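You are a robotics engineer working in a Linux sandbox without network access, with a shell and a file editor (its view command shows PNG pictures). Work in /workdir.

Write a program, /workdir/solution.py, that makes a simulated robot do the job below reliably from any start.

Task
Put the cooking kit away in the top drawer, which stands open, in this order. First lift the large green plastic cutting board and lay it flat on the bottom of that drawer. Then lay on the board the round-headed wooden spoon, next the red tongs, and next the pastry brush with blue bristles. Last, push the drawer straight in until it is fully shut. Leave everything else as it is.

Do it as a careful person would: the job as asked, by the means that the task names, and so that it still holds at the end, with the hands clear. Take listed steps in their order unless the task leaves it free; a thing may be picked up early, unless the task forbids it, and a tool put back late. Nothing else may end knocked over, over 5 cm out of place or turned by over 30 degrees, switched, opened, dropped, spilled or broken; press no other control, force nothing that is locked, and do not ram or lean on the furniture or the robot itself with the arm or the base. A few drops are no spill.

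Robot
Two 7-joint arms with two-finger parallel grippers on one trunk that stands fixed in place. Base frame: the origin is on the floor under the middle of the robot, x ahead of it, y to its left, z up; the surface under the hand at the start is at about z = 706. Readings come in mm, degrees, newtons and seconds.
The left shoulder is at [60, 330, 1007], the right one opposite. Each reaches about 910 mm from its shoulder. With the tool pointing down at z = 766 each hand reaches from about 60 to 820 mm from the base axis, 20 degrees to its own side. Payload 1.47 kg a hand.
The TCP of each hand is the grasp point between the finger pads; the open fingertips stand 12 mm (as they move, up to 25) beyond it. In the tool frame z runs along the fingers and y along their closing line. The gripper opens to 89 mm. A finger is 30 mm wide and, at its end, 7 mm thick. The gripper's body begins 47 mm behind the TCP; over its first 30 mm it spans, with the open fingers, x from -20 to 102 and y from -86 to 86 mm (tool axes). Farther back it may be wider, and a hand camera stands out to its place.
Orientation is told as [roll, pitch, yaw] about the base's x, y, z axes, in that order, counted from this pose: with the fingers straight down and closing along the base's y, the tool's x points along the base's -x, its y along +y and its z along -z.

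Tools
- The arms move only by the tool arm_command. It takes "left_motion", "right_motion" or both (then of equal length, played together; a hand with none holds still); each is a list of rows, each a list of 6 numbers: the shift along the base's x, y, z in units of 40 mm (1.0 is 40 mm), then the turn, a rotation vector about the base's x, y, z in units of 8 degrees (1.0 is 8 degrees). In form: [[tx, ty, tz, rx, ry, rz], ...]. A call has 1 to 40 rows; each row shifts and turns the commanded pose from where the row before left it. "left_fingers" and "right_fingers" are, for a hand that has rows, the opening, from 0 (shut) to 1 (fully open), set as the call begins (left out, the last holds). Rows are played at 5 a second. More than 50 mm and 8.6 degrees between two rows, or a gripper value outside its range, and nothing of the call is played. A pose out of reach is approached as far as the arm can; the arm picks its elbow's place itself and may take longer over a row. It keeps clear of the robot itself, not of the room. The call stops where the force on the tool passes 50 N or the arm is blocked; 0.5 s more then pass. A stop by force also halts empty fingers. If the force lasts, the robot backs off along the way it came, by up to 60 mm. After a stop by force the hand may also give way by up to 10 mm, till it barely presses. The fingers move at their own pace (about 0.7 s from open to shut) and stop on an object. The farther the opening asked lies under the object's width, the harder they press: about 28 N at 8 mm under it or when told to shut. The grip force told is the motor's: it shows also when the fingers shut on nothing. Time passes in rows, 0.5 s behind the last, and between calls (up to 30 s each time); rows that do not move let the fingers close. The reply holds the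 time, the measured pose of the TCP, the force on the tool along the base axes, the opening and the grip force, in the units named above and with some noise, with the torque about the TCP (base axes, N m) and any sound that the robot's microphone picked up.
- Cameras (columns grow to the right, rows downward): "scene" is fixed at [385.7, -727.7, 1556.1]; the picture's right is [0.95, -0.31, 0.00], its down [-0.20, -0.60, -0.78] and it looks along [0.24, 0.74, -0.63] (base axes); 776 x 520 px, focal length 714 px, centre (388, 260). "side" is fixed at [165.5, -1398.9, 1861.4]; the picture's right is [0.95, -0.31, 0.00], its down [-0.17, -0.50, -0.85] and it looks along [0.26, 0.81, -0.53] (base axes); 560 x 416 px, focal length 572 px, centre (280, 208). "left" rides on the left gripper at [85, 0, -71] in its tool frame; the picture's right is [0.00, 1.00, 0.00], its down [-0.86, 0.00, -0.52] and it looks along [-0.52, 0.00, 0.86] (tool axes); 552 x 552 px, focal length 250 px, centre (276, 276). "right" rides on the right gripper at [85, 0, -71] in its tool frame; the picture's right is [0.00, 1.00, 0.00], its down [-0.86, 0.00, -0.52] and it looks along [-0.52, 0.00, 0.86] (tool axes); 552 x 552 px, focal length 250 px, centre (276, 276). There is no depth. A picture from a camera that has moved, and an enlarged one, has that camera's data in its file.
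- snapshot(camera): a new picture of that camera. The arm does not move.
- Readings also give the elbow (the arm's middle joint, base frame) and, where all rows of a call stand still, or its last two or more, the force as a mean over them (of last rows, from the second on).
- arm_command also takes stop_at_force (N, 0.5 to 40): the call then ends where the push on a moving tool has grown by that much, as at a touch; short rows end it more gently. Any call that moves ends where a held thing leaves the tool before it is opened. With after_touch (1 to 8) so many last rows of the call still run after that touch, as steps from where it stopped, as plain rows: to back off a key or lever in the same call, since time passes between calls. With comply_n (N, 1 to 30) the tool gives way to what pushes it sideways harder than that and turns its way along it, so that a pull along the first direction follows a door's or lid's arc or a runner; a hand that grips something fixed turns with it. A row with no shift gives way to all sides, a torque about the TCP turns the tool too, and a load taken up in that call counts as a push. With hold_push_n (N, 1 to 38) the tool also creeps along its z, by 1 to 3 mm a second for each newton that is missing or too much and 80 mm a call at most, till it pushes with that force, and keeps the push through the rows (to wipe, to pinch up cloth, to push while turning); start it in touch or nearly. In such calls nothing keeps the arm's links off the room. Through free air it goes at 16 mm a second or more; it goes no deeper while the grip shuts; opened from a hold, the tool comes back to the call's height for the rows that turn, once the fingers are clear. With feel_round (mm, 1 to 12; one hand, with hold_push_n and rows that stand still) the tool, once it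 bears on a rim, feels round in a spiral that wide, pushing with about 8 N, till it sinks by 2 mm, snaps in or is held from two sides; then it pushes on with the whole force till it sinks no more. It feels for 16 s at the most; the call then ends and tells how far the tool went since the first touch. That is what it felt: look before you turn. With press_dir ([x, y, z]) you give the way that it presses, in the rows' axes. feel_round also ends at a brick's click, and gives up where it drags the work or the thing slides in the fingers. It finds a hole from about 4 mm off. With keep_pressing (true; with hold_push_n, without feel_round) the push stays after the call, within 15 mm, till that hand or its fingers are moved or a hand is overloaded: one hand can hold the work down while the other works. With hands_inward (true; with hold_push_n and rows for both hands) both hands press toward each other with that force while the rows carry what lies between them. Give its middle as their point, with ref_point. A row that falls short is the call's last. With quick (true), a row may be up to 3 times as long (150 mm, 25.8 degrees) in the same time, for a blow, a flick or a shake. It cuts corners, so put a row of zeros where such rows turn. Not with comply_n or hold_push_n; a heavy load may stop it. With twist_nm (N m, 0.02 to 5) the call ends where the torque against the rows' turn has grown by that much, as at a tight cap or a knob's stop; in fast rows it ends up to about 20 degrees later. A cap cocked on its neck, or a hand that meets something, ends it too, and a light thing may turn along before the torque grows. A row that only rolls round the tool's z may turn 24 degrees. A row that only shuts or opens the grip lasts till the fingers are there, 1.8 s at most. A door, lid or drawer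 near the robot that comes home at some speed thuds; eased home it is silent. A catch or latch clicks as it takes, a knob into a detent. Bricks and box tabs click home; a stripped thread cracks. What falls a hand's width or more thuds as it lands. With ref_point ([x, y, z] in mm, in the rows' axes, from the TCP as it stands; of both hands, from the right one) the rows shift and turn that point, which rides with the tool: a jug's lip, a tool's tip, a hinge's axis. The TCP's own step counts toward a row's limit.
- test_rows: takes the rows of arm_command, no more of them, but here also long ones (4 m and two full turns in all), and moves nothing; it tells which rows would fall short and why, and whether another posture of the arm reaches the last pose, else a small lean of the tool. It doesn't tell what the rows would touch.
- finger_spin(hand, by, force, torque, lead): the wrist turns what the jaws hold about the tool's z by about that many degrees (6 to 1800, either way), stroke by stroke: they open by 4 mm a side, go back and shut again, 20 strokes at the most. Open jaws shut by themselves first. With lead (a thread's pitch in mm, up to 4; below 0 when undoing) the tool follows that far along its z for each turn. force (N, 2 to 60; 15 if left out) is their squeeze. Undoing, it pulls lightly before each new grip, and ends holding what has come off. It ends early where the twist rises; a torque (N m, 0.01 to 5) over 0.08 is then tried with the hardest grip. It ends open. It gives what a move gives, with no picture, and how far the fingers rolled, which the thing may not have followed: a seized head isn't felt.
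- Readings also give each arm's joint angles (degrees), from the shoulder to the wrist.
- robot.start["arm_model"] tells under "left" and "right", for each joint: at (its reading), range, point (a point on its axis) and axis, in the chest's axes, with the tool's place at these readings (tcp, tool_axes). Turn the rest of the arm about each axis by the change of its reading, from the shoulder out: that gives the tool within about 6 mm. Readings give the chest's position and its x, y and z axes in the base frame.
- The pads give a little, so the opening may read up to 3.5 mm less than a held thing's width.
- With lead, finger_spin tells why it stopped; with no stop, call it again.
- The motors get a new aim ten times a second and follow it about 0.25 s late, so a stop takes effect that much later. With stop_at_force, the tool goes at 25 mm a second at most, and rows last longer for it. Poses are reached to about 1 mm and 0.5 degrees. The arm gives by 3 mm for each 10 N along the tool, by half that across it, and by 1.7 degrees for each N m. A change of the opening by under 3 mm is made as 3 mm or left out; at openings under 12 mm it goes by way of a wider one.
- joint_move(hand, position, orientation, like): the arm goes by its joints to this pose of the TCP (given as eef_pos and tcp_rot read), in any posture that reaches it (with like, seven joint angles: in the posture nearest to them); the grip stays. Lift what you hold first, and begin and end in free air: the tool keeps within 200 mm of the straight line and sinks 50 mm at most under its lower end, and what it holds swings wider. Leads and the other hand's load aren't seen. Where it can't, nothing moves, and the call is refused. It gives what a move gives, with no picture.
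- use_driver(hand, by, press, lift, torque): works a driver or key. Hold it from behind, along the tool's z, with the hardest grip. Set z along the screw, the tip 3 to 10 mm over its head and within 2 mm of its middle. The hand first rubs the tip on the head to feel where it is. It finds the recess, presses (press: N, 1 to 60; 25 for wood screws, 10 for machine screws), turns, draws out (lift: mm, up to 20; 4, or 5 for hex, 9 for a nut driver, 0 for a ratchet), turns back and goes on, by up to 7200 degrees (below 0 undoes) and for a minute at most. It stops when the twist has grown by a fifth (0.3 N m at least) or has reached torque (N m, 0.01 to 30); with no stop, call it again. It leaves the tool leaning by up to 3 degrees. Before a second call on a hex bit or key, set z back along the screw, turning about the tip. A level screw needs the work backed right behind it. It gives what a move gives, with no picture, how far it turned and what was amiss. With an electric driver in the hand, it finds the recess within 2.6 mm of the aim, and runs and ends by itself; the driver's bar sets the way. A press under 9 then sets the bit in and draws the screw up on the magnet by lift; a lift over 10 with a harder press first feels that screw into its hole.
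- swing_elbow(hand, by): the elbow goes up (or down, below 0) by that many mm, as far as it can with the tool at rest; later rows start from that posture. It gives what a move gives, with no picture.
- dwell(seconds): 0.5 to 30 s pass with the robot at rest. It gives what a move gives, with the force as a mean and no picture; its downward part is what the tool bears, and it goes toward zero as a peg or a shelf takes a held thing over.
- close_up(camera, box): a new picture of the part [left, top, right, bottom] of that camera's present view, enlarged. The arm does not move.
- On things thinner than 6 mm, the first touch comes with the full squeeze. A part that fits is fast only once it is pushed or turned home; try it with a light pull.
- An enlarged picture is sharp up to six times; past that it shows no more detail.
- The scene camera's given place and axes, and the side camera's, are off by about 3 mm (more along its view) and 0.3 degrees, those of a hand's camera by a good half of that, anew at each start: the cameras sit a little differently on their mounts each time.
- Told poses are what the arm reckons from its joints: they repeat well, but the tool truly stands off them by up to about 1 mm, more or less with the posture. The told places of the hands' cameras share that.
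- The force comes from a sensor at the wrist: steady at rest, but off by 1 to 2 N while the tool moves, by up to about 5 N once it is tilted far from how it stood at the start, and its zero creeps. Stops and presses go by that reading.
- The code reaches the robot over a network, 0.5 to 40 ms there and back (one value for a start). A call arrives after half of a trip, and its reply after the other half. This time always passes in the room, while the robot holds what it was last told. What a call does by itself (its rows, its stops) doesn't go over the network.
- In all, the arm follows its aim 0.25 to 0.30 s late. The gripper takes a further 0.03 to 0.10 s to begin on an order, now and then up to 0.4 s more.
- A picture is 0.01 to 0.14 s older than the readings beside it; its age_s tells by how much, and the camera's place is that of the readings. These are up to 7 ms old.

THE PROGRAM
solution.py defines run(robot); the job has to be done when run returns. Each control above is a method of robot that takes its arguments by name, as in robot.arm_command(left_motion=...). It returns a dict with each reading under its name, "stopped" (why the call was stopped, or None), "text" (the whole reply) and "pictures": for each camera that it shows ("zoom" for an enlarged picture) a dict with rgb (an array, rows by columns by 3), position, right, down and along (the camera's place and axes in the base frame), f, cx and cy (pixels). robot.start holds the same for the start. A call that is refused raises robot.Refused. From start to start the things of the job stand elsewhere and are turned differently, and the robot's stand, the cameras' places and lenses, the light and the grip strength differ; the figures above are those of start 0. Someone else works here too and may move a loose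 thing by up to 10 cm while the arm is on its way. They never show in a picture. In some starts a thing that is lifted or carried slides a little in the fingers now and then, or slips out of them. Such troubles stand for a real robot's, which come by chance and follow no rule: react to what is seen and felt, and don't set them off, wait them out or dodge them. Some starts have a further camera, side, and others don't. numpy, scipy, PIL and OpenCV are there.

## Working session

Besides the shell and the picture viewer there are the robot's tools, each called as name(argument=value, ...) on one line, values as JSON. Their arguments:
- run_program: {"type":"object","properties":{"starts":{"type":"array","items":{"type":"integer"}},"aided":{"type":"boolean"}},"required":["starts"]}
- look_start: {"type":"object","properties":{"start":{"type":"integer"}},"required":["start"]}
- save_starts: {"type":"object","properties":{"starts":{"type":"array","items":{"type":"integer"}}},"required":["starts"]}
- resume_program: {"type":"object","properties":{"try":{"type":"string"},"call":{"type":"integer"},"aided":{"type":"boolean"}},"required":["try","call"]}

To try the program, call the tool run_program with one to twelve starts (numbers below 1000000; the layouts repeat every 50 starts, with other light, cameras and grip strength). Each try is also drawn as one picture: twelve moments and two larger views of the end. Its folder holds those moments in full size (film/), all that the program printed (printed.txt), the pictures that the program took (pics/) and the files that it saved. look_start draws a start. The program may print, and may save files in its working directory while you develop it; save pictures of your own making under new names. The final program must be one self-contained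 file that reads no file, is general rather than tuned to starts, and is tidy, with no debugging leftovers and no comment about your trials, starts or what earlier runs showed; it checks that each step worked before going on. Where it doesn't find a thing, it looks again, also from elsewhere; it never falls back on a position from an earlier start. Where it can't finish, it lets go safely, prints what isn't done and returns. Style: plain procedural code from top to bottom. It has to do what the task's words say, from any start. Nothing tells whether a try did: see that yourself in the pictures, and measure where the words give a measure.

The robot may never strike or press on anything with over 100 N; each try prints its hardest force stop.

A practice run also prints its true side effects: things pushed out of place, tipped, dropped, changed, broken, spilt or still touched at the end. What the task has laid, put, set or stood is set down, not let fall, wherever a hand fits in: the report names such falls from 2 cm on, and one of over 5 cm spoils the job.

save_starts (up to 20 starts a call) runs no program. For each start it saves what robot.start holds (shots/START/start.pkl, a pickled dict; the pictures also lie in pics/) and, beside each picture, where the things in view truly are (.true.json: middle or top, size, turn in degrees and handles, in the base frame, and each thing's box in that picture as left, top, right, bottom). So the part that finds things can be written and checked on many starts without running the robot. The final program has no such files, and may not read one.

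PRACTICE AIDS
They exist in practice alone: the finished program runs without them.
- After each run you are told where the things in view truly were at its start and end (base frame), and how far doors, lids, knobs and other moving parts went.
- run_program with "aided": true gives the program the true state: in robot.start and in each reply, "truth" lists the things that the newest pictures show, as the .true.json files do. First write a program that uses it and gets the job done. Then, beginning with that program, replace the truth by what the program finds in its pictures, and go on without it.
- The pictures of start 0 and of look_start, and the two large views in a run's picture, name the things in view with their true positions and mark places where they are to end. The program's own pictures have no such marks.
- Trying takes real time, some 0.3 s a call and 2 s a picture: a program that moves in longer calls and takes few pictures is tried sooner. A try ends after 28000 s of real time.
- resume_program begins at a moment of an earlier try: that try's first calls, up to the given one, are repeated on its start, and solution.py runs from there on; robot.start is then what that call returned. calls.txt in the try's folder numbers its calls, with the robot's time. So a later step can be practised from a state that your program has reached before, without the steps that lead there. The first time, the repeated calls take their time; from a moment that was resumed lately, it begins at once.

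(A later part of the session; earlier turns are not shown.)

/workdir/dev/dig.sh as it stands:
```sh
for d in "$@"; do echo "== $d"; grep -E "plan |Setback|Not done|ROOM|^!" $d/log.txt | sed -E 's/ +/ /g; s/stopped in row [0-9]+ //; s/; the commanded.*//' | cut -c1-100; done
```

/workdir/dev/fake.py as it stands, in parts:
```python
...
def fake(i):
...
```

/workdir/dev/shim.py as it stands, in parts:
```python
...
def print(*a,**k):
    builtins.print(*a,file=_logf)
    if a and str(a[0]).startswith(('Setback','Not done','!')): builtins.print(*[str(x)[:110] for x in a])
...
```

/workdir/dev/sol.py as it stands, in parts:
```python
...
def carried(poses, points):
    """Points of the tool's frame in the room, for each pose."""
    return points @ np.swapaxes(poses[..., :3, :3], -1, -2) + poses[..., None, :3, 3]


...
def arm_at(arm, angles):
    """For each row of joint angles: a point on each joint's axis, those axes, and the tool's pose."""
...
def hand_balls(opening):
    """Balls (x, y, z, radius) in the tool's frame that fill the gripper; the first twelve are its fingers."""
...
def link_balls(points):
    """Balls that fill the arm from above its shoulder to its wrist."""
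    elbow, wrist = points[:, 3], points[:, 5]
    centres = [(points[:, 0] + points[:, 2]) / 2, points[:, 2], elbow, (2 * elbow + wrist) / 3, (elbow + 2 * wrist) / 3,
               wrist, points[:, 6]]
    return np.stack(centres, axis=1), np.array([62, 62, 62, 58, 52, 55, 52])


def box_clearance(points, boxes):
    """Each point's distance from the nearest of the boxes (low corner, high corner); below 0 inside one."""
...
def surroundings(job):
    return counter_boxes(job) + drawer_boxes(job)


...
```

```bash
cd /workdir && echo 26; grep -B7 -A3 "Setback: stopped" runs/023_start26/log.txt | cut -c1-170; sh dev/dig.sh runs/023_start{26,17,36,30,28} | uniq -f3; echo; grep -B6 -m1 "neither" runs/023_start17/log.txt | cut -c1-150; grep -B6 -m1 "neither" runs/023_start36/log.txt | cut -c1-150;  grep -B8 -A14 -m1 "before the board" runs/023_start17/log.txt | cut -c1-150
```

```text
26
  [44] 91s arm r [ 223.2 -122.   880.5] t60 y0 F [-0.9 -0.1 -0.1] w 28.5 0.1 q [ 44  85 -62  48  63  13   3]   
  [45] 93s arm r [ 222.7 -121.2  876.1] t60 y0 F [-1.2  0.   0.4] w 28.5 0.1 q [ 44  85 -61  48  63  12   4]  stopped in row 6 (right hand): the force on the tool changed
  [46] 94s arm r [ 222.7 -121.1  876.1] t60 y0 F [-0.8  0.   0.2] w 28.5 0.0 q [ 44  85 -62  48  63  13   4]   
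      see spoon [ 198.7 -120.9  850.     0.2] 0.68 err [ 4.6 -1.8] 0.4 true [ 194.1 -119.1  858. ] tilt 0 z [850.0, 866.0] @49
  [50] 97s arm r [ 222.8 -121.5  877.3] t60 y0 F [-0.9 -0.1  0.3] w 10.8 27.5 q [ 44  85 -62  48  63  13   4]   
  [51] 98s arm r [ 222.3 -120.6  918.1] t60 y0 F [-0.9  0.2 -0.7] w 10.8 28.2 q [ 46  81 -62  50  62  16   3]   
  [52] 107s arm r [-88.9   9.6 792.6] t60 y88 F [-0.1  0.4  0.9] w 10.8 27.7 q [  16   69   -3   66 -100  -59   55]  stopped in row 37 (right hand): the arm was blocked (
Setback: stopped in row 37 (right hand): the arm was blocked (hand on something outside); the commanded pose is now the measured one.
  [53] 109s arm r [-88.8   9.6 792.6] t60 y88 F [0.  0.4 0.8] w 10.8 27.8 q [  16   69   -3   66 -100  -60   55]   
  [54] 117s arm r [-122.8 -121.   917.6] t60 y0 F [-0.9 -0.2 -0.6] w 10.8 27.6 q [ 56  22  -6 133  67 -45 -25]   
  [55] 125s arm r [ 222.2 -122.7  877.3] t60 y0 F [-1.4  0.1  1.1] w 10.8 28.2 q [ 43  82 -56  50  54  10   7]   
--
  [66] 147s arm r [ 222.6 -125.8  881.9] t60 y0 F [-0.7 -0.2  0. ] w 28.5 0.0 q [ 45  84 -61  49  64  12   2]   
  [67] 149s arm r [ 221.7 -125.4  876.1] t60 y1 F [-1.1 -0.3  0.9] w 28.5 0.4 q [ 45  84 -60  49  64  11   1]  stopped in row 6 (right hand): the force on the tool change
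  [68] 150s arm r [ 221.8 -125.4  876.2] t60 y0 F [-1.  -0.3  0.1] w 28.5 0.0 q [ 45  84 -60  49  64  12   1]   
      see spoon [ 197.5 -125.6  850.     0.8] 0.65 err [ 3.5 -1.5] 0.9 true [ 194.1 -124.1  858. ] tilt 0 z [850.0, 866.0] @71
  [72] 153s arm r [ 221.7 -125.3  876.4] t60 y0 F [-0.9  0.   0.4] w 10.8 27.8 q [ 45  84 -60  49  64  12   1]   
  [73] 154s arm r [ 221.9 -125.8  891.3] t60 y0 F [-1.   0.  -0.3] w 10.8 27.8 q [ 45  83 -60  50  64  13   1]   
  [74] 164s arm r [-92.6   9.2 791.5] t59 y89 F [-0.1  0.2  0.8] w 10.8 28.4 q [  13   69    3   66 -106  -57   57]  stopped in row 34 (right hand): the arm was blocked (
Setback: stopped in row 34 (right hand): the arm was blocked (hand on something outside); the commanded pose is now the measured one.
  [75] 165s arm r [-92.5   9.2 791.7] t59 y89 F [-0.2  0.3  0.7] w 10.8 27.9 q [  14   69    2   66 -106  -57   57]   
  [76] 174s arm r [-122.9 -125.5  891.6] t60 y0 F [-0.8 -0.3 -0.5] w 10.8 28.1 q [ 46  26   4 135  61 -50 -21]   
  [77] 181s arm r [ 222.3 -125.8  876.3] t60 y0 F [-0.7  0.1  0.5] w 10.8 28.1 q [ 43  82 -54  50  55   9   4]   
== runs/023_start26
ROOM err [-4.4 -2.7] 0.13 -434.0
 plan spoon 4.6 ('right', 40, 60, '[-72.5 -6.9 716.5 90.1]', 48)
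 plan spoon 1.3 ('right', 40, 60, '[-72.6 -8.4 716.5 90.3]', 65)
Setback: (right hand): the arm was blocked (hand on something outside)
 plan spoon 4.2 ('right', 40, 60, '[-72.6 -6.6 716.5 90.3]', 47)
 plan spoon 1.1 ('right', 40, 60, '[-72.6 -8.5 716.5 90.3]', 58)
Setback: (right hand): the arm was blocked (hand on something outside)
 plan spoon 7.0 ('right', 10, 40, '[-72.7 -6.6 716.5 90.4]', 51)
 plan spoon 3.3 ('right', 10, 40, '[-72.7 -7.6 716.5 90.3]', 57)
 plan tongs 4.6 ('right', -25, 30, '[-138.4 -7.1 716.5 90.3]', 8)
 plan tongs 1.1 ('right', -25, 30, '[-138.6 -7.9 716.5 90.3]', 10)
 plan brush 2.7 ('right', 10, 30, '[-210.5 -7.3 716.5 90.1]', 7)
 plan brush 0.7 ('right', 10, 30, '[-210.5 -8.3 716.5 90.3]', 8)
== runs/023_start17
ROOM err [0.8 1.5] -0.06 -438.0
Setback: the fingers met something before the board's edge.
 plan spoon 14.6 ('left', 130, 40, '[-86.8 -20.3 716.5 89.8]', 88)
 plan spoon 2.9 ('left', 130, 40, '[ 100. -30. 850. -209.9]', 7)
Setback: the fingers missed the spoon.
Setback: (left hand): the held thing left the tool
 plan spoon 1.0 ('left', 100, 43, '[-74.8 29.7 716.5 -90.2]', 100)
 plan spoon 0.7 ('left', 100, 43, '[-68.8 30.2 716.5 -90. ]', 109)
 plan tongs 2.8 ('left', -55, 50, '[-152.9 29.8 716.5 89.8]', 26)
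 plan tongs 0.8 ('left', -55, 50, '[-152.9 29.8 716.5 89.8]', 29)
 plan brush 16.4 None
Setback: neither arm can reach the brush.
 plan brush 13.1 None
Setback: neither arm can reach the brush.
 plan brush 12.6 None
Setback: neither arm can reach the brush.
 plan brush 11.4 None
Setback: neither arm can reach the brush.
 plan brush 9.9 None
Setback: neither arm can reach the brush.
 plan brush 11.4 None
Setback: neither arm can reach the brush.
 plan brush 10.2 None
Setback: neither arm can reach the brush.
 plan brush 10.5 None
Setback: neither arm can reach the brush.
 plan brush 10.4 None
Setback: neither arm can reach the brush.
 plan brush 10.4 None
Setback: neither arm can reach the brush.
 plan brush 10.1 None
Setback: neither arm can reach the brush.
 plan brush 10.5 None
Setback: neither arm can reach the brush.
Not done: lay the brush on the board; see that all lies in its place; shut the drawer.
== runs/023_start36
ROOM err [-7.1 2.7] 0.21 -440.0
 plan spoon 1.9 ('left', 55, 15, '[-72.8 1.3 716.5 -90.3]', 20)
 plan spoon 0.7 ('left', 55, 15, '[-72.1 -0.2 716.5 90.2]', 22)
Setback: the fingers met something above the spoon.
 plan spoon 2.0 ('left', 25, 30, '[-72.8 1.4 716.5 -90.3]', 26)
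 plan spoon 2.7 ('left', 25, 30, '[-72.8 1.4 716.5 -90.3]', 27)
Setback: (left hand): the held thing left the tool
 plan spoon 3.6 ('left', 40, 15, '[-72.8 1.5 716.5 -90.1]', 16)
Setback: the spoon isn't where it was.
 plan spoon 1.8 ('left', 10, 15, '[-72.9 1.7 716.5 -90. ]', 23)
Setback: the spoon isn't where it was.
 plan spoon 2.9 ('left', 70, 15, '[-85. 1.5 716.5 -90.2]', 30)
 plan spoon 0.9 ('left', 40, 15, '[-73.3 0.5 716.5 -90. ]', 41)
Setback: the spoon isn't where it was.
 plan spoon 2.0 ('left', 70, 15, '[-84.8 1.4 716.5 -90.3]', 30)
 plan spoon 2.1 ('left', 10, 15, '[-73.2 -0.4 716.5 -90.4]', 49)
Setback: the spoon isn't where it was.
 plan spoon 5.6 ('left', 70, 15, '[-84.9 1.5 716.5 -90.3]', 30)
 plan spoon 1.1 ('left', 70, 15, '[-84.6 25.2 716.5 -90.4]', 61)
 plan spoon 1.5 ('left', 40, 15, '[-78.5 0.5 716.5 90.1]', 40)
 plan spoon 2.2 ('left', 55, 15, '[-78.8 -1.7 716.5 -90. ]', 39)
 plan spoon 1.0 ('left', 40, 15, '[-78.5 -0.4 716.5 -90. ]', 29)
Setback: the fingers missed the spoon.
 plan spoon 1.9 ('left', 40, 15, '[-78.3 1.3 716.5 -90. ]', 13)
 plan spoon 0.9 ('left', 40, 15, '[-78.1 1.2 716.5 -90. ]', 14)
Setback: (left hand): the held thing left the tool
 plan spoon 2.7 ('left', 40, 15, '[-72.6 1.4 716.5 -90.2]', 16)
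 plan spoon 0.8 ('left', 40, 15, '[-78.8 1.5 716.5 -90. ]', 14)
 plan tongs 1.6 ('left', -25, 50, '[-150.7 1.7 716.5 -90.1]', 11)
 plan tongs 0.8 ('left', -25, 50, '[-150.7 1.7 716.5 -90.1]', 13)
 plan brush 7.5 None
Setback: neither arm can reach the brush.
 plan brush 7.6 None
Setback: neither arm can reach the brush.
 plan brush 7.5 None
Setback: neither arm can reach the brush.
 plan brush 7.7 None
Setback: neither arm can reach the brush.
 plan brush 8.0 None
Setback: neither arm can reach the brush.
 plan brush 7.8 None
Setback: neither arm can reach the brush.
 plan brush 7.7 None
Setback: neither arm can reach the brush.
 plan brush 8.1 None
Setback: neither arm can reach the brush.
 plan brush 7.8 None
Setback: neither arm can reach the brush.
 plan brush 7.8 None
Setback: neither arm can reach the brush.
 plan brush 7.4 None
Setback: neither arm can reach the brush.
 plan brush 7.8 None
Setback: neither arm can reach the brush.
Not done: lay the brush on the board; see that all lies in its place; shut the drawer.
== runs/023_start30
ROOM err [-0.5 1.4] 0.29 -438.0
 plan spoon 2.4 ('right', 40, 30, '[-68.1 -4.1 716.5 89.9]', 24)
 plan spoon 0.8 ('right', 40, 30, '[-68.8 -2.8 716.5 90. ]', 26)
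 plan tongs 2.0 ('right', -115, 60, '[ 100. -120. 850. 27.7]', 8)
Setback: the tongs isn't where it was.
 plan tongs 4.5 ('right', -115, 60, '[ 100. -150. 850. 27.7]', 28)
Setback: the tongs isn't where it was.
 plan tongs 3.4 ('right', -70, 43, '[ 100. -150. 850. 27.7]', 41)
 plan tongs 1.9 ('right', -130, 40, '[ 100. -120. 850. 7.2]', 31)
 plan tongs 1.4 ('right', -130, 40, '[ 100. -120. 850. 6.9]', 7)
 plan tongs 2.3 ('right', -25, 15, '[-145.9 -3.2 716.5 89.7]', 4)
 plan tongs 2.4 ('right', -25, 15, '[-153.4 -7.3 716.5 89.8]', 7)
 plan brush 2.2 ('right', 10, 15, '[-218. -3.9 716.5 89.8]', 4)
 plan brush 1.1 ('right', 10, 15, '[-221.5 -4.2 716.5 89.7]', 6)
== runs/023_start28
ROOM err [-3.6 1.2] 0.3 -437.0
 plan spoon 6.3 ('right', -125, 40, '[ 130. -180. 850. 8.1]', 13)
 plan spoon 3.9 ('right', -110, 40, '[-73.2 -1.2 716.5 90.2]', 102)
 plan tongs 1.7 ('right', -130, 40, '[-139.6 22.3 716.5 90. ]', 53)
 plan tongs 0.7 ('right', -115, 40, '[-139. 24.4 716.5 90. ]', 45)
Setback: the tongs has moved.
 plan tongs 3.2 ('right', -130, 60, '[ 190. -210. 850. 4.8]', 17)
 plan tongs 2.1 ('right', -130, 60, '[ 160. -210. 850. 4.9]', 7)
 plan tongs 2.0 ('right', -40, 15, '[-139.3 -0.9 716.5 90.1]', 8)
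 plan tongs 1.1 ('right', -25, 15, '[-139.6 0. 716.5 89.8]', 8)
 plan brush 1.9 ('right', 10, 15, '[-211.2 -0.8 716.5 90.1]', 4)
 plan brush 1.1 ('right', 10, 15, '[-211.1 1.7 716.5 89.5]', 6)

Done: lay the tongs on the board.
      see board [-126.9    4.7  705.5  -90.2] 0.95 err [-3.2 -1.1] -0.3 true [-125.8    1.5  711. ] tilt 0 z [705.0, 716.0] @113
      see spoon [-61.1  30.8 716.5 -87.2] 0.99 err [-1.1  1.8] -0.3 true [-62.8  29.6 724. ] tilt 13 z [711.0, 737.0] @113
      see tongs [-154.7   37.9  716.5   93.1] 0.8 err [ 5.2 -2.8] -0.9 true [-171.8   41.5  731. ] tilt 0 z [716.0, 746.0] @113
      see brush [  99.3 -297.3  850.    22.6] 0.96 err [ 2.5 -1.1] -0.4 true [  96.5 -297.3  856. ] tilt 3 z [849.0, 863.0] @113
   plan brush 16.4 None
Setback: neither arm can reach the brush.
Done: lay the tongs on the board.
      see board [-124.7    1.6  705.5   89.9] 0.64 err [-3.3  0.3] 0.1 true [-124.9   -1.8  711. ] tilt 0 z [705.0, 716.0] @202
      see spoon [-79.7   6.9 716.5 -90.7] 0.98 err [-1.9 -2.8] -0.4 true [-76.9   5.1 724. ] tilt 13 z [711.0, 737.0] @202
      see tongs [-158.5    2.8  716.5  -89.7] 0.79 err [-1.9 -8.4] -0.5 true [-136.    -8.7  731. ] tilt 0 z [716.0, 746.0] @202
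      see brush [  98.4 -299.3  850.  -156.6] 0.94 err [ 4.9 -0.2] 0.6 true [ 103.  -297.6  856. ] tilt 1 z [849.0, 863.0] @202
   plan brush 7.5 None
Setback: neither arm can reach the brush.
  [8] 16s joi l [ 109.7  118.1 1060.9] t30 y-12 F [-0.2 -0.6  1.6] w 88.8 0.1 q [11 31  2 71 -2 48  1] like [12 32  0 70  0 48  0]  
      see board [200.1 111.5 912.   90. ] 0.81 err [-3.7  0.9] -0.1 true [199.1 107.9 917. ] tilt 1 z [907.0, 926.0] @10
      see spoon [   1.2 -333.2  850.  -158.7] 0.44 err [275.8 233.7] 16.2 true [255.3 -76.1 858. ] tilt 0 z [850.0, 866.0] @10
      see tongs [ 147.3 -187.2  850.    -0.7] 0.77 err [2.9 5. ] -0.7 true [ 154.4 -178.2  865. ] tilt 0 z [850.0, 880.0] @10
      see brush [  99.2 -293.8  850.    22.6] 0.91 err [3.8 2.2] -0.4 true [  96.5 -297.3  856. ] tilt 3 z [849.0, 863.0] @10
  [11] 23s joi l [ -39.8  111.6 1059.9] t60 y-1 F [-0.6 -1.   3.2] w 88.8 0.1 q [ 17  -2  -3 123 -91  12   8] like [ 17  -2  -3 123 -91  12   8]  
  [12] 24s arm l [  6.6 111.4 920.8] t86 y-1 F [-0.2 -0.9  4.7] w 29.7 0.0 q [  19   22    2  126 -154   57   76]   
  [13] 27s arm l [ 59.1 111.8 914.9] t86 y-0 F [-0.7 -0.7  5.1] w 29.7 0.0 q [  18   29    2  115 -156   52   75]  stopped in row 7 (left hand): the f
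Setback: the fingers met something before the board's edge.
  [14] 29s arm l [-16.5 111.7 919.6] t86 y-0 F [-0.3 -1.3  4.1] w 29.7 0.1 q [  20   19    3  131 -153   59   76]   
  [15] 30s arm l [ -16.   112.4 1060.4] t86 y-0 F [-0.6 -1.2  4.4] w 29.7 0.0 q [  18    2    3  127 -146   39   64]   
      see board [202.2 110.4 912.   90. ] 0.89 err [-2.5  3.1] -0.1 true [199.1 107.9 917. ] tilt 1 z [907.0, 926.0] @17
      see spoon [ 257.6  -75.8  850.  -175.2] 0.84 err [-2.3 -0.1] -0.2 true [255.3 -76.1 858. ] tilt 0 z [850.0, 866.0] @17
      see tongs [ 148.1 -189.4  850.    -0.3] 0.94 err [3.7 2.8] -0.3 true [ 154.4 -178.2  865. ] tilt 0 z [850.0, 880.0] @17
      see brush [  99.3 -297.4  850.    22.7] 0.96 err [ 2.5 -1.2] -0.3 true [  96.5 -297.3  856. ] tilt 3 z [849.0, 863.0] @17
  [18] 37s joi l [ 110.3  117.2 1061.2] t30 y-13 F [-0.4 -0.9  2.2] w 29.7 0.1 q [12 32  1 70  0 48  0] like [12 32  0 70  0 48  0]  
  [19] 39s arm l [ 110.2  117.7 1060.8] t30 y-12 F [ 0.  -0.2  1.5] w 88.8 0.0 q [12 32  1 70  0 48  0]   
      see board [200.  103.2 912.   90. ] 0.72 err [4.6 0.8] -0.0 true [199.1 107.9 917. ] tilt 1 z [907.0, 926.0] @21
      see spoon [   1.2 -333.3  850.  -158.7] 0.44 err [275.8 233.8] 16.3 true [255.3 -76.1 858. ] tilt 0 z [850.0, 866.0] @21
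      see tongs [ 146.9 -187.1  850.    -0.5] 0.76 err [2.4 5.1] -0.5 true [ 154.4 -178.2  865. ] tilt 0 z [850.0, 880.0] @21
      see brush [  99.2 -293.8  850.    22.6] 0.91 err [3.8 2.1] -0.4 true [  96.5 -297.3  856. ] tilt 3 z [849.0, 863.0] @21
  [22] 45s joi l [ -39.5  102.9 1060.2] t60 y-1 F [-0.5 -0.8  3.5] w 88.8 0.0 q [ 19  -2  -4 123 -90  13   8] like [ 18  -2  -3 123 -90  13   8]  
  [23] 47s arm l [  4.4 102.7 919.2] t86 y-1 F [-0.3 -1.1  4.4] w 29.7 0.0 q [  21   22    2  126 -153   57   76]   
```

```bash
cd /workdir && awk '/left the tool/{f=1} f' runs/023_start36/log.txt | grep -vE "see (board|tongs|brush)" | sed -E 's/ +/ /g; s/F \[[^]]*\]//; s/q \[[^]]*\]//; s/like.*//' | cut -c1-125 | head -120; grep -B4 "isn't where" runs/023_start30/log.txt | grep tongs | cut -c1-130
```

```text
 [61] 119s arm l [-121.9 -108.9 894.6] t30 y-3  w 0.0 20.8  stopped in row 10 (left hand): the held thing left the tool; the 
Setback: stopped in row 10 (left hand): the held thing left the tool; the commanded pose is now the measured one.
 [62] 121s arm l [-121.9 -108.9 894.7] t30 y-3  w 0.0 20.9  
 [63] 122s arm l [-121.9 -108.9 894.7] t30 y-3  w 28.1 0.0  
 [64] 124s arm l [-122. -108.8 955. ] t30 y-3  w 28.1 0.0  
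 [65] 125s arm l [-122.2 -108.7 1059.6] t30 y-3  w 28.1 0.0  
 see spoon [ -92.2 -51.3 716.5 -153.2] 0.63 err [ -3.9 -59.7] 28.0 true [ -97.3 -110.9 795. ] tilt 32 z [709.0, 881.0] @67
 plan spoon 3.6 ('left', 40, 15, '[-72.8 1.5 716.5 -90.1]', 16)
 [68] 132s joi l [-143.4 -56.2 1059.9] t15 y27  w 28.1 0.1  
 [69] 134s arm l [-124.8 -67.3 821.7] t15 y26  w 88.8 0.0  
 see spoon [-106.8 -155.6 716.5 158.1] 0.52 err [ 8.5 44.9] -20.7 true [ -97.3 -110.9 795. ] tilt 32 z [709.0, 881.0] @71
Setback: the spoon isn't where it was.
 [72] 139s arm l [-125. -67.8 881.7] t15 y26  w 88.8 0.0  
 [73] 142s arm l [-141.6 -55.7 1059.1] t15 y26  w 88.8 0.1  
 see spoon [ -92.3 -51.5 716.5 -153.1] 0.63 err [ -3.8 -59.5] 28.1 true [ -97.3 -110.9 795. ] tilt 32 z [709.0, 881.0] @75
 plan spoon 1.8 ('left', 10, 15, '[-72.9 1.7 716.5 -90. ]', 23)
 [76] 147s joi l [-130.7 -36.3 1059.3] t15 y26  w 88.8 0.1  
 [77] 149s arm l [-98.7 -54.2 822.4] t15 y28  w 88.8 0.2  
 see spoon [ 193.1 -253.7 850. 22.6] 0.44 err [-293.4 136.7] -156.2 true [ -97.3 -110.9 795. ] tilt 32 z [709.0, 881.0] @79
Setback: the spoon isn't where it was.
 [80] 154s arm l [-98.8 -54.4 882.4] t15 y28  w 88.8 0.2  
 [81] 155s arm l [-131.3 -34.8 1059.3] t15 y28  w 88.8 0.1  
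 see spoon [ -92.1 -51.3 716.5 -153.3] 0.63 err [ -4. -59.6] 27.9 true [ -97.3 -110.9 795. ] tilt 32 z [709.0, 881.0] @83
 plan spoon 2.9 ('left', 70, 15, '[-85. 1.5 716.5 -90.2]', 30)
 [84] 162s joi l [-157.3 -76. 1060.5] t15 y27  w 88.8 0.0  
 [85] 164s arm l [-151.5 -82.5 819. ] t15 y26  w 88.8 0.0  
 see spoon [-100.8 -144.7 716.5 164.2] 0.57 err [ 2.7 33.9] -14.6 true [ -97.3 -110.9 795. ] tilt 32 z [709.0, 881.0] @87
 plan spoon 0.9 ('left', 40, 15, '[-73.3 0.5 716.5 -90. ]', 41)
 [88] 170s arm l [-137.1 -133.8 821.2] t15 y-16  w 88.8 0.0  
 see spoon [ -81.4 -76.1 716.5 -164.9] 0.54 err [-15.2 -35.1] 16.3 true [ -97.3 -110.9 795. ] tilt 32 z [709.0, 881.0] @90
Setback: the spoon isn't where it was.
 [91] 174s arm l [-137.5 -133.6 881.5] t15 y-17  w 88.8 0.0  
 [92] 177s arm l [-151.6 -124.1 1059. ] t15 y-16  w 88.8 0.0  
 see spoon [ -92.4 -51.4 716.5 -153.1] 0.62 err [ -3.7 -59.5] 28.1 true [ -97.3 -110.9 795. ] tilt 32 z [709.0, 881.0] @94
 plan spoon 2.0 ('left', 70, 15, '[-84.8 1.4 716.5 -90.3]', 30)
 [95] 183s joi l [-157.8 -77.3 1059.3] t15 y26  w 88.8 0.2  
 [96] 186s arm l [-151.5 -81.2 820.8] t15 y28  w 88.8 0.1  
 see spoon [-100.2 -145.7 716.5 163.9] 0.57 err [ 2.1 34.9] -14.9 true [ -97.3 -110.9 795. ] tilt 32 z [709.0, 881.0] @98
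 plan spoon 2.1 ('left', 10, 15, '[-73.2 -0.4 716.5 -90.4]', 49)
 [99] 192s arm l [-107.2 -143.5 820.7] t15 y-17  w 88.8 0.1  
 see spoon [-109.2 -76.6 716.5 -165.2] 0.53 err [ 12.6 -34. ] 16.0 true [ -97.3 -110.9 795. ] tilt 32 z [709.0, 881.0] @101
Setback: the spoon isn't where it was.
 [102] 196s arm l [-107.7 -143.7 880.9] t15 y-17  w 88.8 0.0  
 [103] 198s arm l [-147.1 -115.3 1059.9] t15 y-16  w 88.8 0.1  
 see spoon [ -92.4 -51.4 716.5 -153.2] 0.63 err [ -3.7 -59.5] 28.0 true [ -97.3 -110.9 795. ] tilt 32 z [709.0, 881.0] @105
 plan spoon 5.6 ('left', 70, 15, '[-84.9 1.5 716.5 -90.3]', 30)
 [106] 205s joi l [-158.3 -77.4 1060.3] t15 y28  w 88.8 0.0  
 [107] 207s arm l [-151.8 -81.7 819. ] t15 y26  w 88.8 0.1  
 see spoon [-100.4 -145.7 716.5 163.9] 0.56 err [ 2.3 34.9] -14.9 true [ -97.3 -110.9 795. ] tilt 32 z [709.0, 881.0] @109
 plan spoon 1.1 ('left', 70, 15, '[-84.6 25.2 716.5 -90.4]', 61)
 [110] 213s arm l [-163.6 -126.6 820.2] t15 y-16  w 88.8 0.1  
 see spoon [ -97.4 -91. 716.5 -172.8] 0.59 err [ 0.5 -19.8] 8.5 true [ -97.3 -110.9 795. ] tilt 32 z [709.0, 881.0] @112
 plan spoon 1.5 ('left', 40, 15, '[-78.5 0.5 716.5 90.1]', 40)
 [113] 218s arm l [-134.8 -95.7 821.2] t15 y6  w 88.8 0.0  
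 see spoon [-102.6 -125.7 716.5 172.7] 0.56 err [ 5. 14.9] -6.1 true [ -97.3 -110.9 795. ] tilt 32 z [709.0, 881.0] @115
 plan spoon 2.2 ('left', 55, 15, '[-78.8 -1.7 716.5 -90. ]', 39)
 [116] 223s arm l [-153.8 -118.7 820.8] t15 y-7  w 88.8 0.1  
 see spoon [ -99.6 -101.9 716.5 182.4] 0.61 err [ 2.4 -9. ] 3.6 true [ -97.3 -110.9 795. ] tilt 32 z [709.0, 881.0] @118
 plan spoon 1.0 ('left', 40, 15, '[-78.5 -0.4 716.5 -90. ]', 29)
 [119] 229s arm l [-131.5 -103.5 780.8] t15 y2  w 27.7 0.1  
 [120] 231s arm l [-131.7 -103.7 750.1] t15 y2  w 27.7 0.1  
 [121] 233s arm l [-130.7 -103.4 744.5] t15 y3  w 27.7 0.1  stopped in row 6 (left hand): the force on the tool changed by as
 [122] 234s arm l [-132.3 -102.7 745.3] t15 y3  w 27.7 0.1  
 see spoon [ 198.5 -258.4 850. 21.7] 0.47 err [-317.9 143. ] -157.1 true [-116.3 -108.8 790. ] tilt 32 z [705.0, 875.0] @125
 [126] 237s arm l [-132.3 -102.8 745.1] t15 y3  w 0.0 22.2  
Setback: the fingers missed the spoon.
 [127] 239s arm l [-132.3 -103.1 874.9] t15 y3  w 0.0 22.3  
 [128] 241s arm l [-144. -93.9 1060.2] t15 y2  w 0.0 22.3  
 see spoon [ 57.4 -314.9 850. -158.2] 0.47 err [-184.7 222.8] 21.0 true [-130.3 -94.8 1104. ] tilt 30 z [1022.0, 1187.0] @130
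 [131] 246s joi l [-124.9 -87.1 1061.8] t30 y-29  w 0.0 22.3  
 [132] 248s arm l [-124.9 -87.3 1061.3] t30 y-29  w 88.8 0.1  
 see spoon [-121.9 -77.9 716.5 150.4] 0.99 err [5. 0.7] 0.6 true [-117.2 -79.8 724. ] tilt 13 z [711.0, 738.0] @134
 plan spoon 1.9 ('left', 40, 15, '[-78.3 1.3 716.5 -90. ]', 13)
 [135] 253s joi l [-154. -59.1 1059.6] t15 y-30  w 88.8 0.1  
 [136] 255s arm l [-153.9 -60.5 821.2] t15 y-30  w 88.8 0.0  
 see spoon [-121.7 -77.3 716.5 149.8] 0.96 err [5.2 0.1] 0.0 true [-117.2 -79.8 724. ] tilt 13 z [711.0, 738.0] @138
 plan spoon 0.9 ('left', 40, 15, '[-78.1 1.2 716.5 -90. ]', 14)
 [139] 260s arm l [-148.8 -61.1 781.4] t15 y-31  w 27.7 0.0  
 [140] 262s arm l [-149.7 -61.2 750.3] t15 y-30  w 27.7 0.0  
 [141] 264s arm l [-149.7 -61.3 744.4] t15 y-30  w 27.7 0.1  stopped in row 5 (left hand): the force on the tool changed by a
 [142] 264s arm l [-150. -61.2 745.5] t15 y-30  w 27.7 0.0  
 see spoon [-122.9 -76. 716.5 150.6] 0.76 err [ 6.8 -0.4] 0.8 true [-117.2 -79.8 724. ] tilt 13 z [711.0, 738.0] @145
 [146] 268s arm l [-149.9 -61.2 745.4] t15 y-30  w 11.2 27.6  
 [147] 269s arm l [-149.1 -60.8 761.2] t15 y-30  w 11.2 27.6  
 [148] 271s arm l [-133.2 -55.6 761.1] t15 y19  w 0.0 22.6  stopped in row 11 (left hand): the held thing left the tool; the 
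Setback: stopped in row 11 (left hand): the held thing left the tool; the commanded pose is now the measured one.
 [149] 272s arm l [-133.1 -55.7 761.2] t15 y19  w 0.0 23.1  
 [150] 274s arm l [-133.1 -55.7 761.2] t15 y19  w 28.1 0.0  
 [151] 276s arm l [-132.9 -55.5 875.2] t15 y19  w 28.1 0.1  
 [152] 278s arm l [-134.9 -54.9 1059.4] t15 y19  w 28.1 0.0  
 see spoon [-107. -52.2 716.5 -174.4] 0.75 err [ 4.7 -2.1] -0.2 true [-102.1 -53.9 724. ] tilt 13 z [711.0, 738.0] @154
 plan spoon 2.7 ('left', 40, 15, '[-72.6 1.4 716.5 -90.2]', 16)
 [155] 284s joi l [-143.4 -55.7 1059.9] t15 y6  w 28.1 0.1  
 [156] 286s arm l [-143.7 -56.2 821.8] t15 y6  w 88.8 0.1  
 see spoon [-106. -54.3 716.5 -174. ] 0.96 err [3.9 0. ] 0.2 true [-102.1 -53.9 724. ] tilt 13 z [711.0, 738.0] @158
 plan spoon 0.8 ('left', 40, 15, '[-78.8 1.5 716.5 -90. ]', 14)
 [159] 291s arm l [-137.7 -58. 780.9] t15 y5  w 27.7 0.1  
 [160] 293s arm l [-137.8 -56.5 749.5] t15 y6  w 27.7 0.1  
 [161] 294s arm l [-138. -56.6 744.4] t15 y6  w 27.7 0.1  stopped in row 4 (left hand): the force on the tool changed by as m
 [162] 295s arm l [-137.4 -57.6 745.4] t15 y6  w 27.7 0.0  
 see spoon [-106.6 -54.4 716.5 -173.3] 0.76 err [4.5 0.1] 0.9 true [-102.1 -53.9 724. ] tilt 13 z [711.0, 738.0] @165
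 [166] 298s arm l [-137.4 -57.5 745.3] t15 y6  w 11.2 28.1  
 [167] 299s arm l [-138.5 -57.9 760.9] t15 y6  w 11.2 27.3  
 [168] 304s arm l [-78.5 -29.6 760. ] t15 y90  w 10.9 27.5  
 [169] 306s arm l [-77.5 -30.7 745.6] t15 y90  w 10.9 27.6  stopped in row 7 (left hand): the force on the tool changed by as
 [170] 308s arm l [-78.6 -31. 745.7] t15 y90  w 27.7 0.0  
 [171] 309s arm l [-78.7 -30.1 781.5] t15 y90  w 27.7 0.0  
 [172] 310s arm l [-79.3 -29.7 849.2] t15 y91  w 27.7 0.1  
 [173] 312s arm l [-78.8 -29.9 849.6] t15 y90  w 88.8 0.1  
 see spoon [-76.6 0.2 716.5 -89.6] 1.0 err [4.9 0.3] 0.6 true [-76.9 5.1 724. ] tilt 13 z [711.0, 737.0] @175
 [176] 317s arm l [-176.5 20.4 1059.9] t15 y90  w 88.8 0.0  
Done: lay the spoon on the board.
 see spoon [-78.7 4.2 716.5 -89.8] 0.99 err [ 0.9 -1.7] 0.4 true [-76.9 5.1 724. ] tilt 13 z [711.0, 737.0] @178
 plan tongs 1.6 ('left', -25, 50, '[-150.7 1.7 716.5 -90.1]', 11)
 [179] 323s joi l [ 27.6 -101.8 1060. ] t50 y-3  w 88.8 0.1  
 [180] 325s arm l [ 137.3 -169.5 953.4] t50 y-3  w 88.8 0.1  
 see spoon [-85. 7.5 716.5 -89.6] 0.97 err [-2.4 -8.1] 0.6 true [-76.9 5.1 724. ] tilt 13 z [711.0, 737.0] @182
 plan tongs 0.8 ('left', -25, 50, '[-150.7 1.7 716.5 -90.1]', 13)
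 [183] 330s arm l [ 163.4 -173.1 915.1] t50 y-2  w 56.8 0.1  
 [184] 332s arm l [ 163.1 -172.3 880.9] t50 y-2  w 56.8 0.1  
      see tongs [ 267.5 -234.2  850.  -174.7] 0.37 err [-97.6 -12. ] -166.4 true [ 377.7 -224.   865. ] tilt 0 z [850.0, 880.0] @6
Setback: the tongs isn't where it was.
      see tongs [ 273.4 -234.1  850.  -174.5] 0.39 err [-91.7 -11. ] -166.2 true [ 377.7 -224.   865. ] tilt 0 z [850.0, 880.0] @7
Setback: the tongs isn't where it was.
```

```bash
cd /workdir/dev && cat > t.py <<'EOF'
from fake import *
job=fake(26);arm=job['arms']['right']
print(np.round(arm['points']-arm['shoulder']),np.round(arm['axes'],2),arm['at'],arm['range'])
for q in ([16,69,-3,66,-100,-59,55],[13,69,3,66,-106,-57,57]):
    P,A,t=arm_at(arm,np.array([q],float));L,r=link_balls(P)
    print(t[0,:3,3]);print(np.c_[P[0],A[0]]);print(np.c_[L[0],box_clearance(L[0],surroundings(job))-r])
    g=hand_balls(12);print((box_clearance(carried(t[0],g[:,:3]),surroundings(job))-g[:,3]).round())
EOF
python3 t.py; ls ../runs/023_start26/film; grep -n "" ../runs/023_start26/calls.txt | sed -n 50,54p
```

```text
[[  0.   0.   0.]
 [  0.   0.   0.]
 [-52. -76. 278.]
 [-13. -45. 294.]
 [252. 157. 406.]
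 [252. 157. 406.]
 [311. 204. 309.]] [[ 0.   0.   1. ]
 [-0.8  0.6  0. ]
 [-0.2 -0.3  0.9]
 [-0.6  0.8  0.1]
 [ 0.8  0.6  0.1]
 [-0.6  0.8  0. ]
 [ 0.   0.  -1. ]] [  55.3  -18.4  -17.   101.7   -5.3   95.8 -141.3] [[-175.  175.]
 [-116.  118.]
 [-175.  175.]
 [  -3.  181.]
 [-175.  175.]
 [ -95.  178.]
 [-175.  175.]]
[-89.1   2.6 789.3]
[[-610.2 -381.1 1006.9    0.     0.     1. ]
 [-610.2 -381.1 1006.9   -0.3    1.     0. ]
 [-347.3 -305.7 1111.9    0.9    0.3    0.4]
 [-328.5 -303.1 1062.9   -0.3    1.    -0. ]
 [ -39.1 -235.4  875.9    0.7    0.1   -0.7]
 [ -39.1 -235.4  875.9   -0.6   -0.4   -0.7]
 [ -94.9 -126.1  865.8    0.     0.9   -0.5]]
[[-478.7 -343.4 1059.4  181.2]
 [-347.3 -305.7 1111.9  235.7]
 [-328.5 -303.1 1062.9  194. ]
 [-232.  -280.6 1000.6  150.8]
 [-135.5 -258.   938.2   94.2]
 [ -39.1 -235.4  875.9  -12.4]
 [ -94.9 -126.1  865.8   38.4]]
[61. 61. 69. 68. 79. 72. 86. 70. 80. 63. 87. 48. 97. 36. 81. 83. 31. 33. 48. 57. 65. 65. 66. 74. 77.]
[-97.8   4.8 789.3]
[[-610.2 -381.1 1006.9    0.     0.     1. ]
 [-610.2 -381.1 1006.9   -0.2    1.     0. ]
 [-343.7 -319.5 1111.9    0.9    0.2    0.4]
 [-326.  -312.6 1063.    -0.2    1.     0. ]
 [ -40.1 -231.5  875.9    0.7    0.2   -0.7]
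 [ -40.1 -231.5  875.9   -0.6   -0.4   -0.7]
 [ -99.6 -124.1  865.5    0.     0.9   -0.5]]
[[-476.9 -350.3 1059.4  182.2]
 [-343.7 -319.5 1111.9  237. ]
 [-326.  -312.6 1063.   195. ]
 [-230.7 -285.6 1000.6  151.1]
 [-135.4 -258.5  938.2   94.2]
 [ -40.1 -231.5  875.9  -11.6]
 [ -99.6 -124.1  865.5   43.1]]
[62. 61. 69. 68. 79. 78. 86. 79. 80. 71. 88. 56. 98. 43. 88. 88. 38. 38. 52. 60. 66. 71. 72. 78. 81.]
00_0s.png
01_15s.png
02_51s.png
03_70s.png
04_89s.png
05_138s.png
06_164s.png
07_206s.png
08_240s.png
09_274s.png
10_339s.png
11_359s.png
50:50 96.7 s arm_command
51:51 98.4 s arm_command
52:52 107.4 s arm_command
53:53 108.7 s arm_command
54:54 117.2 s arm_command
```

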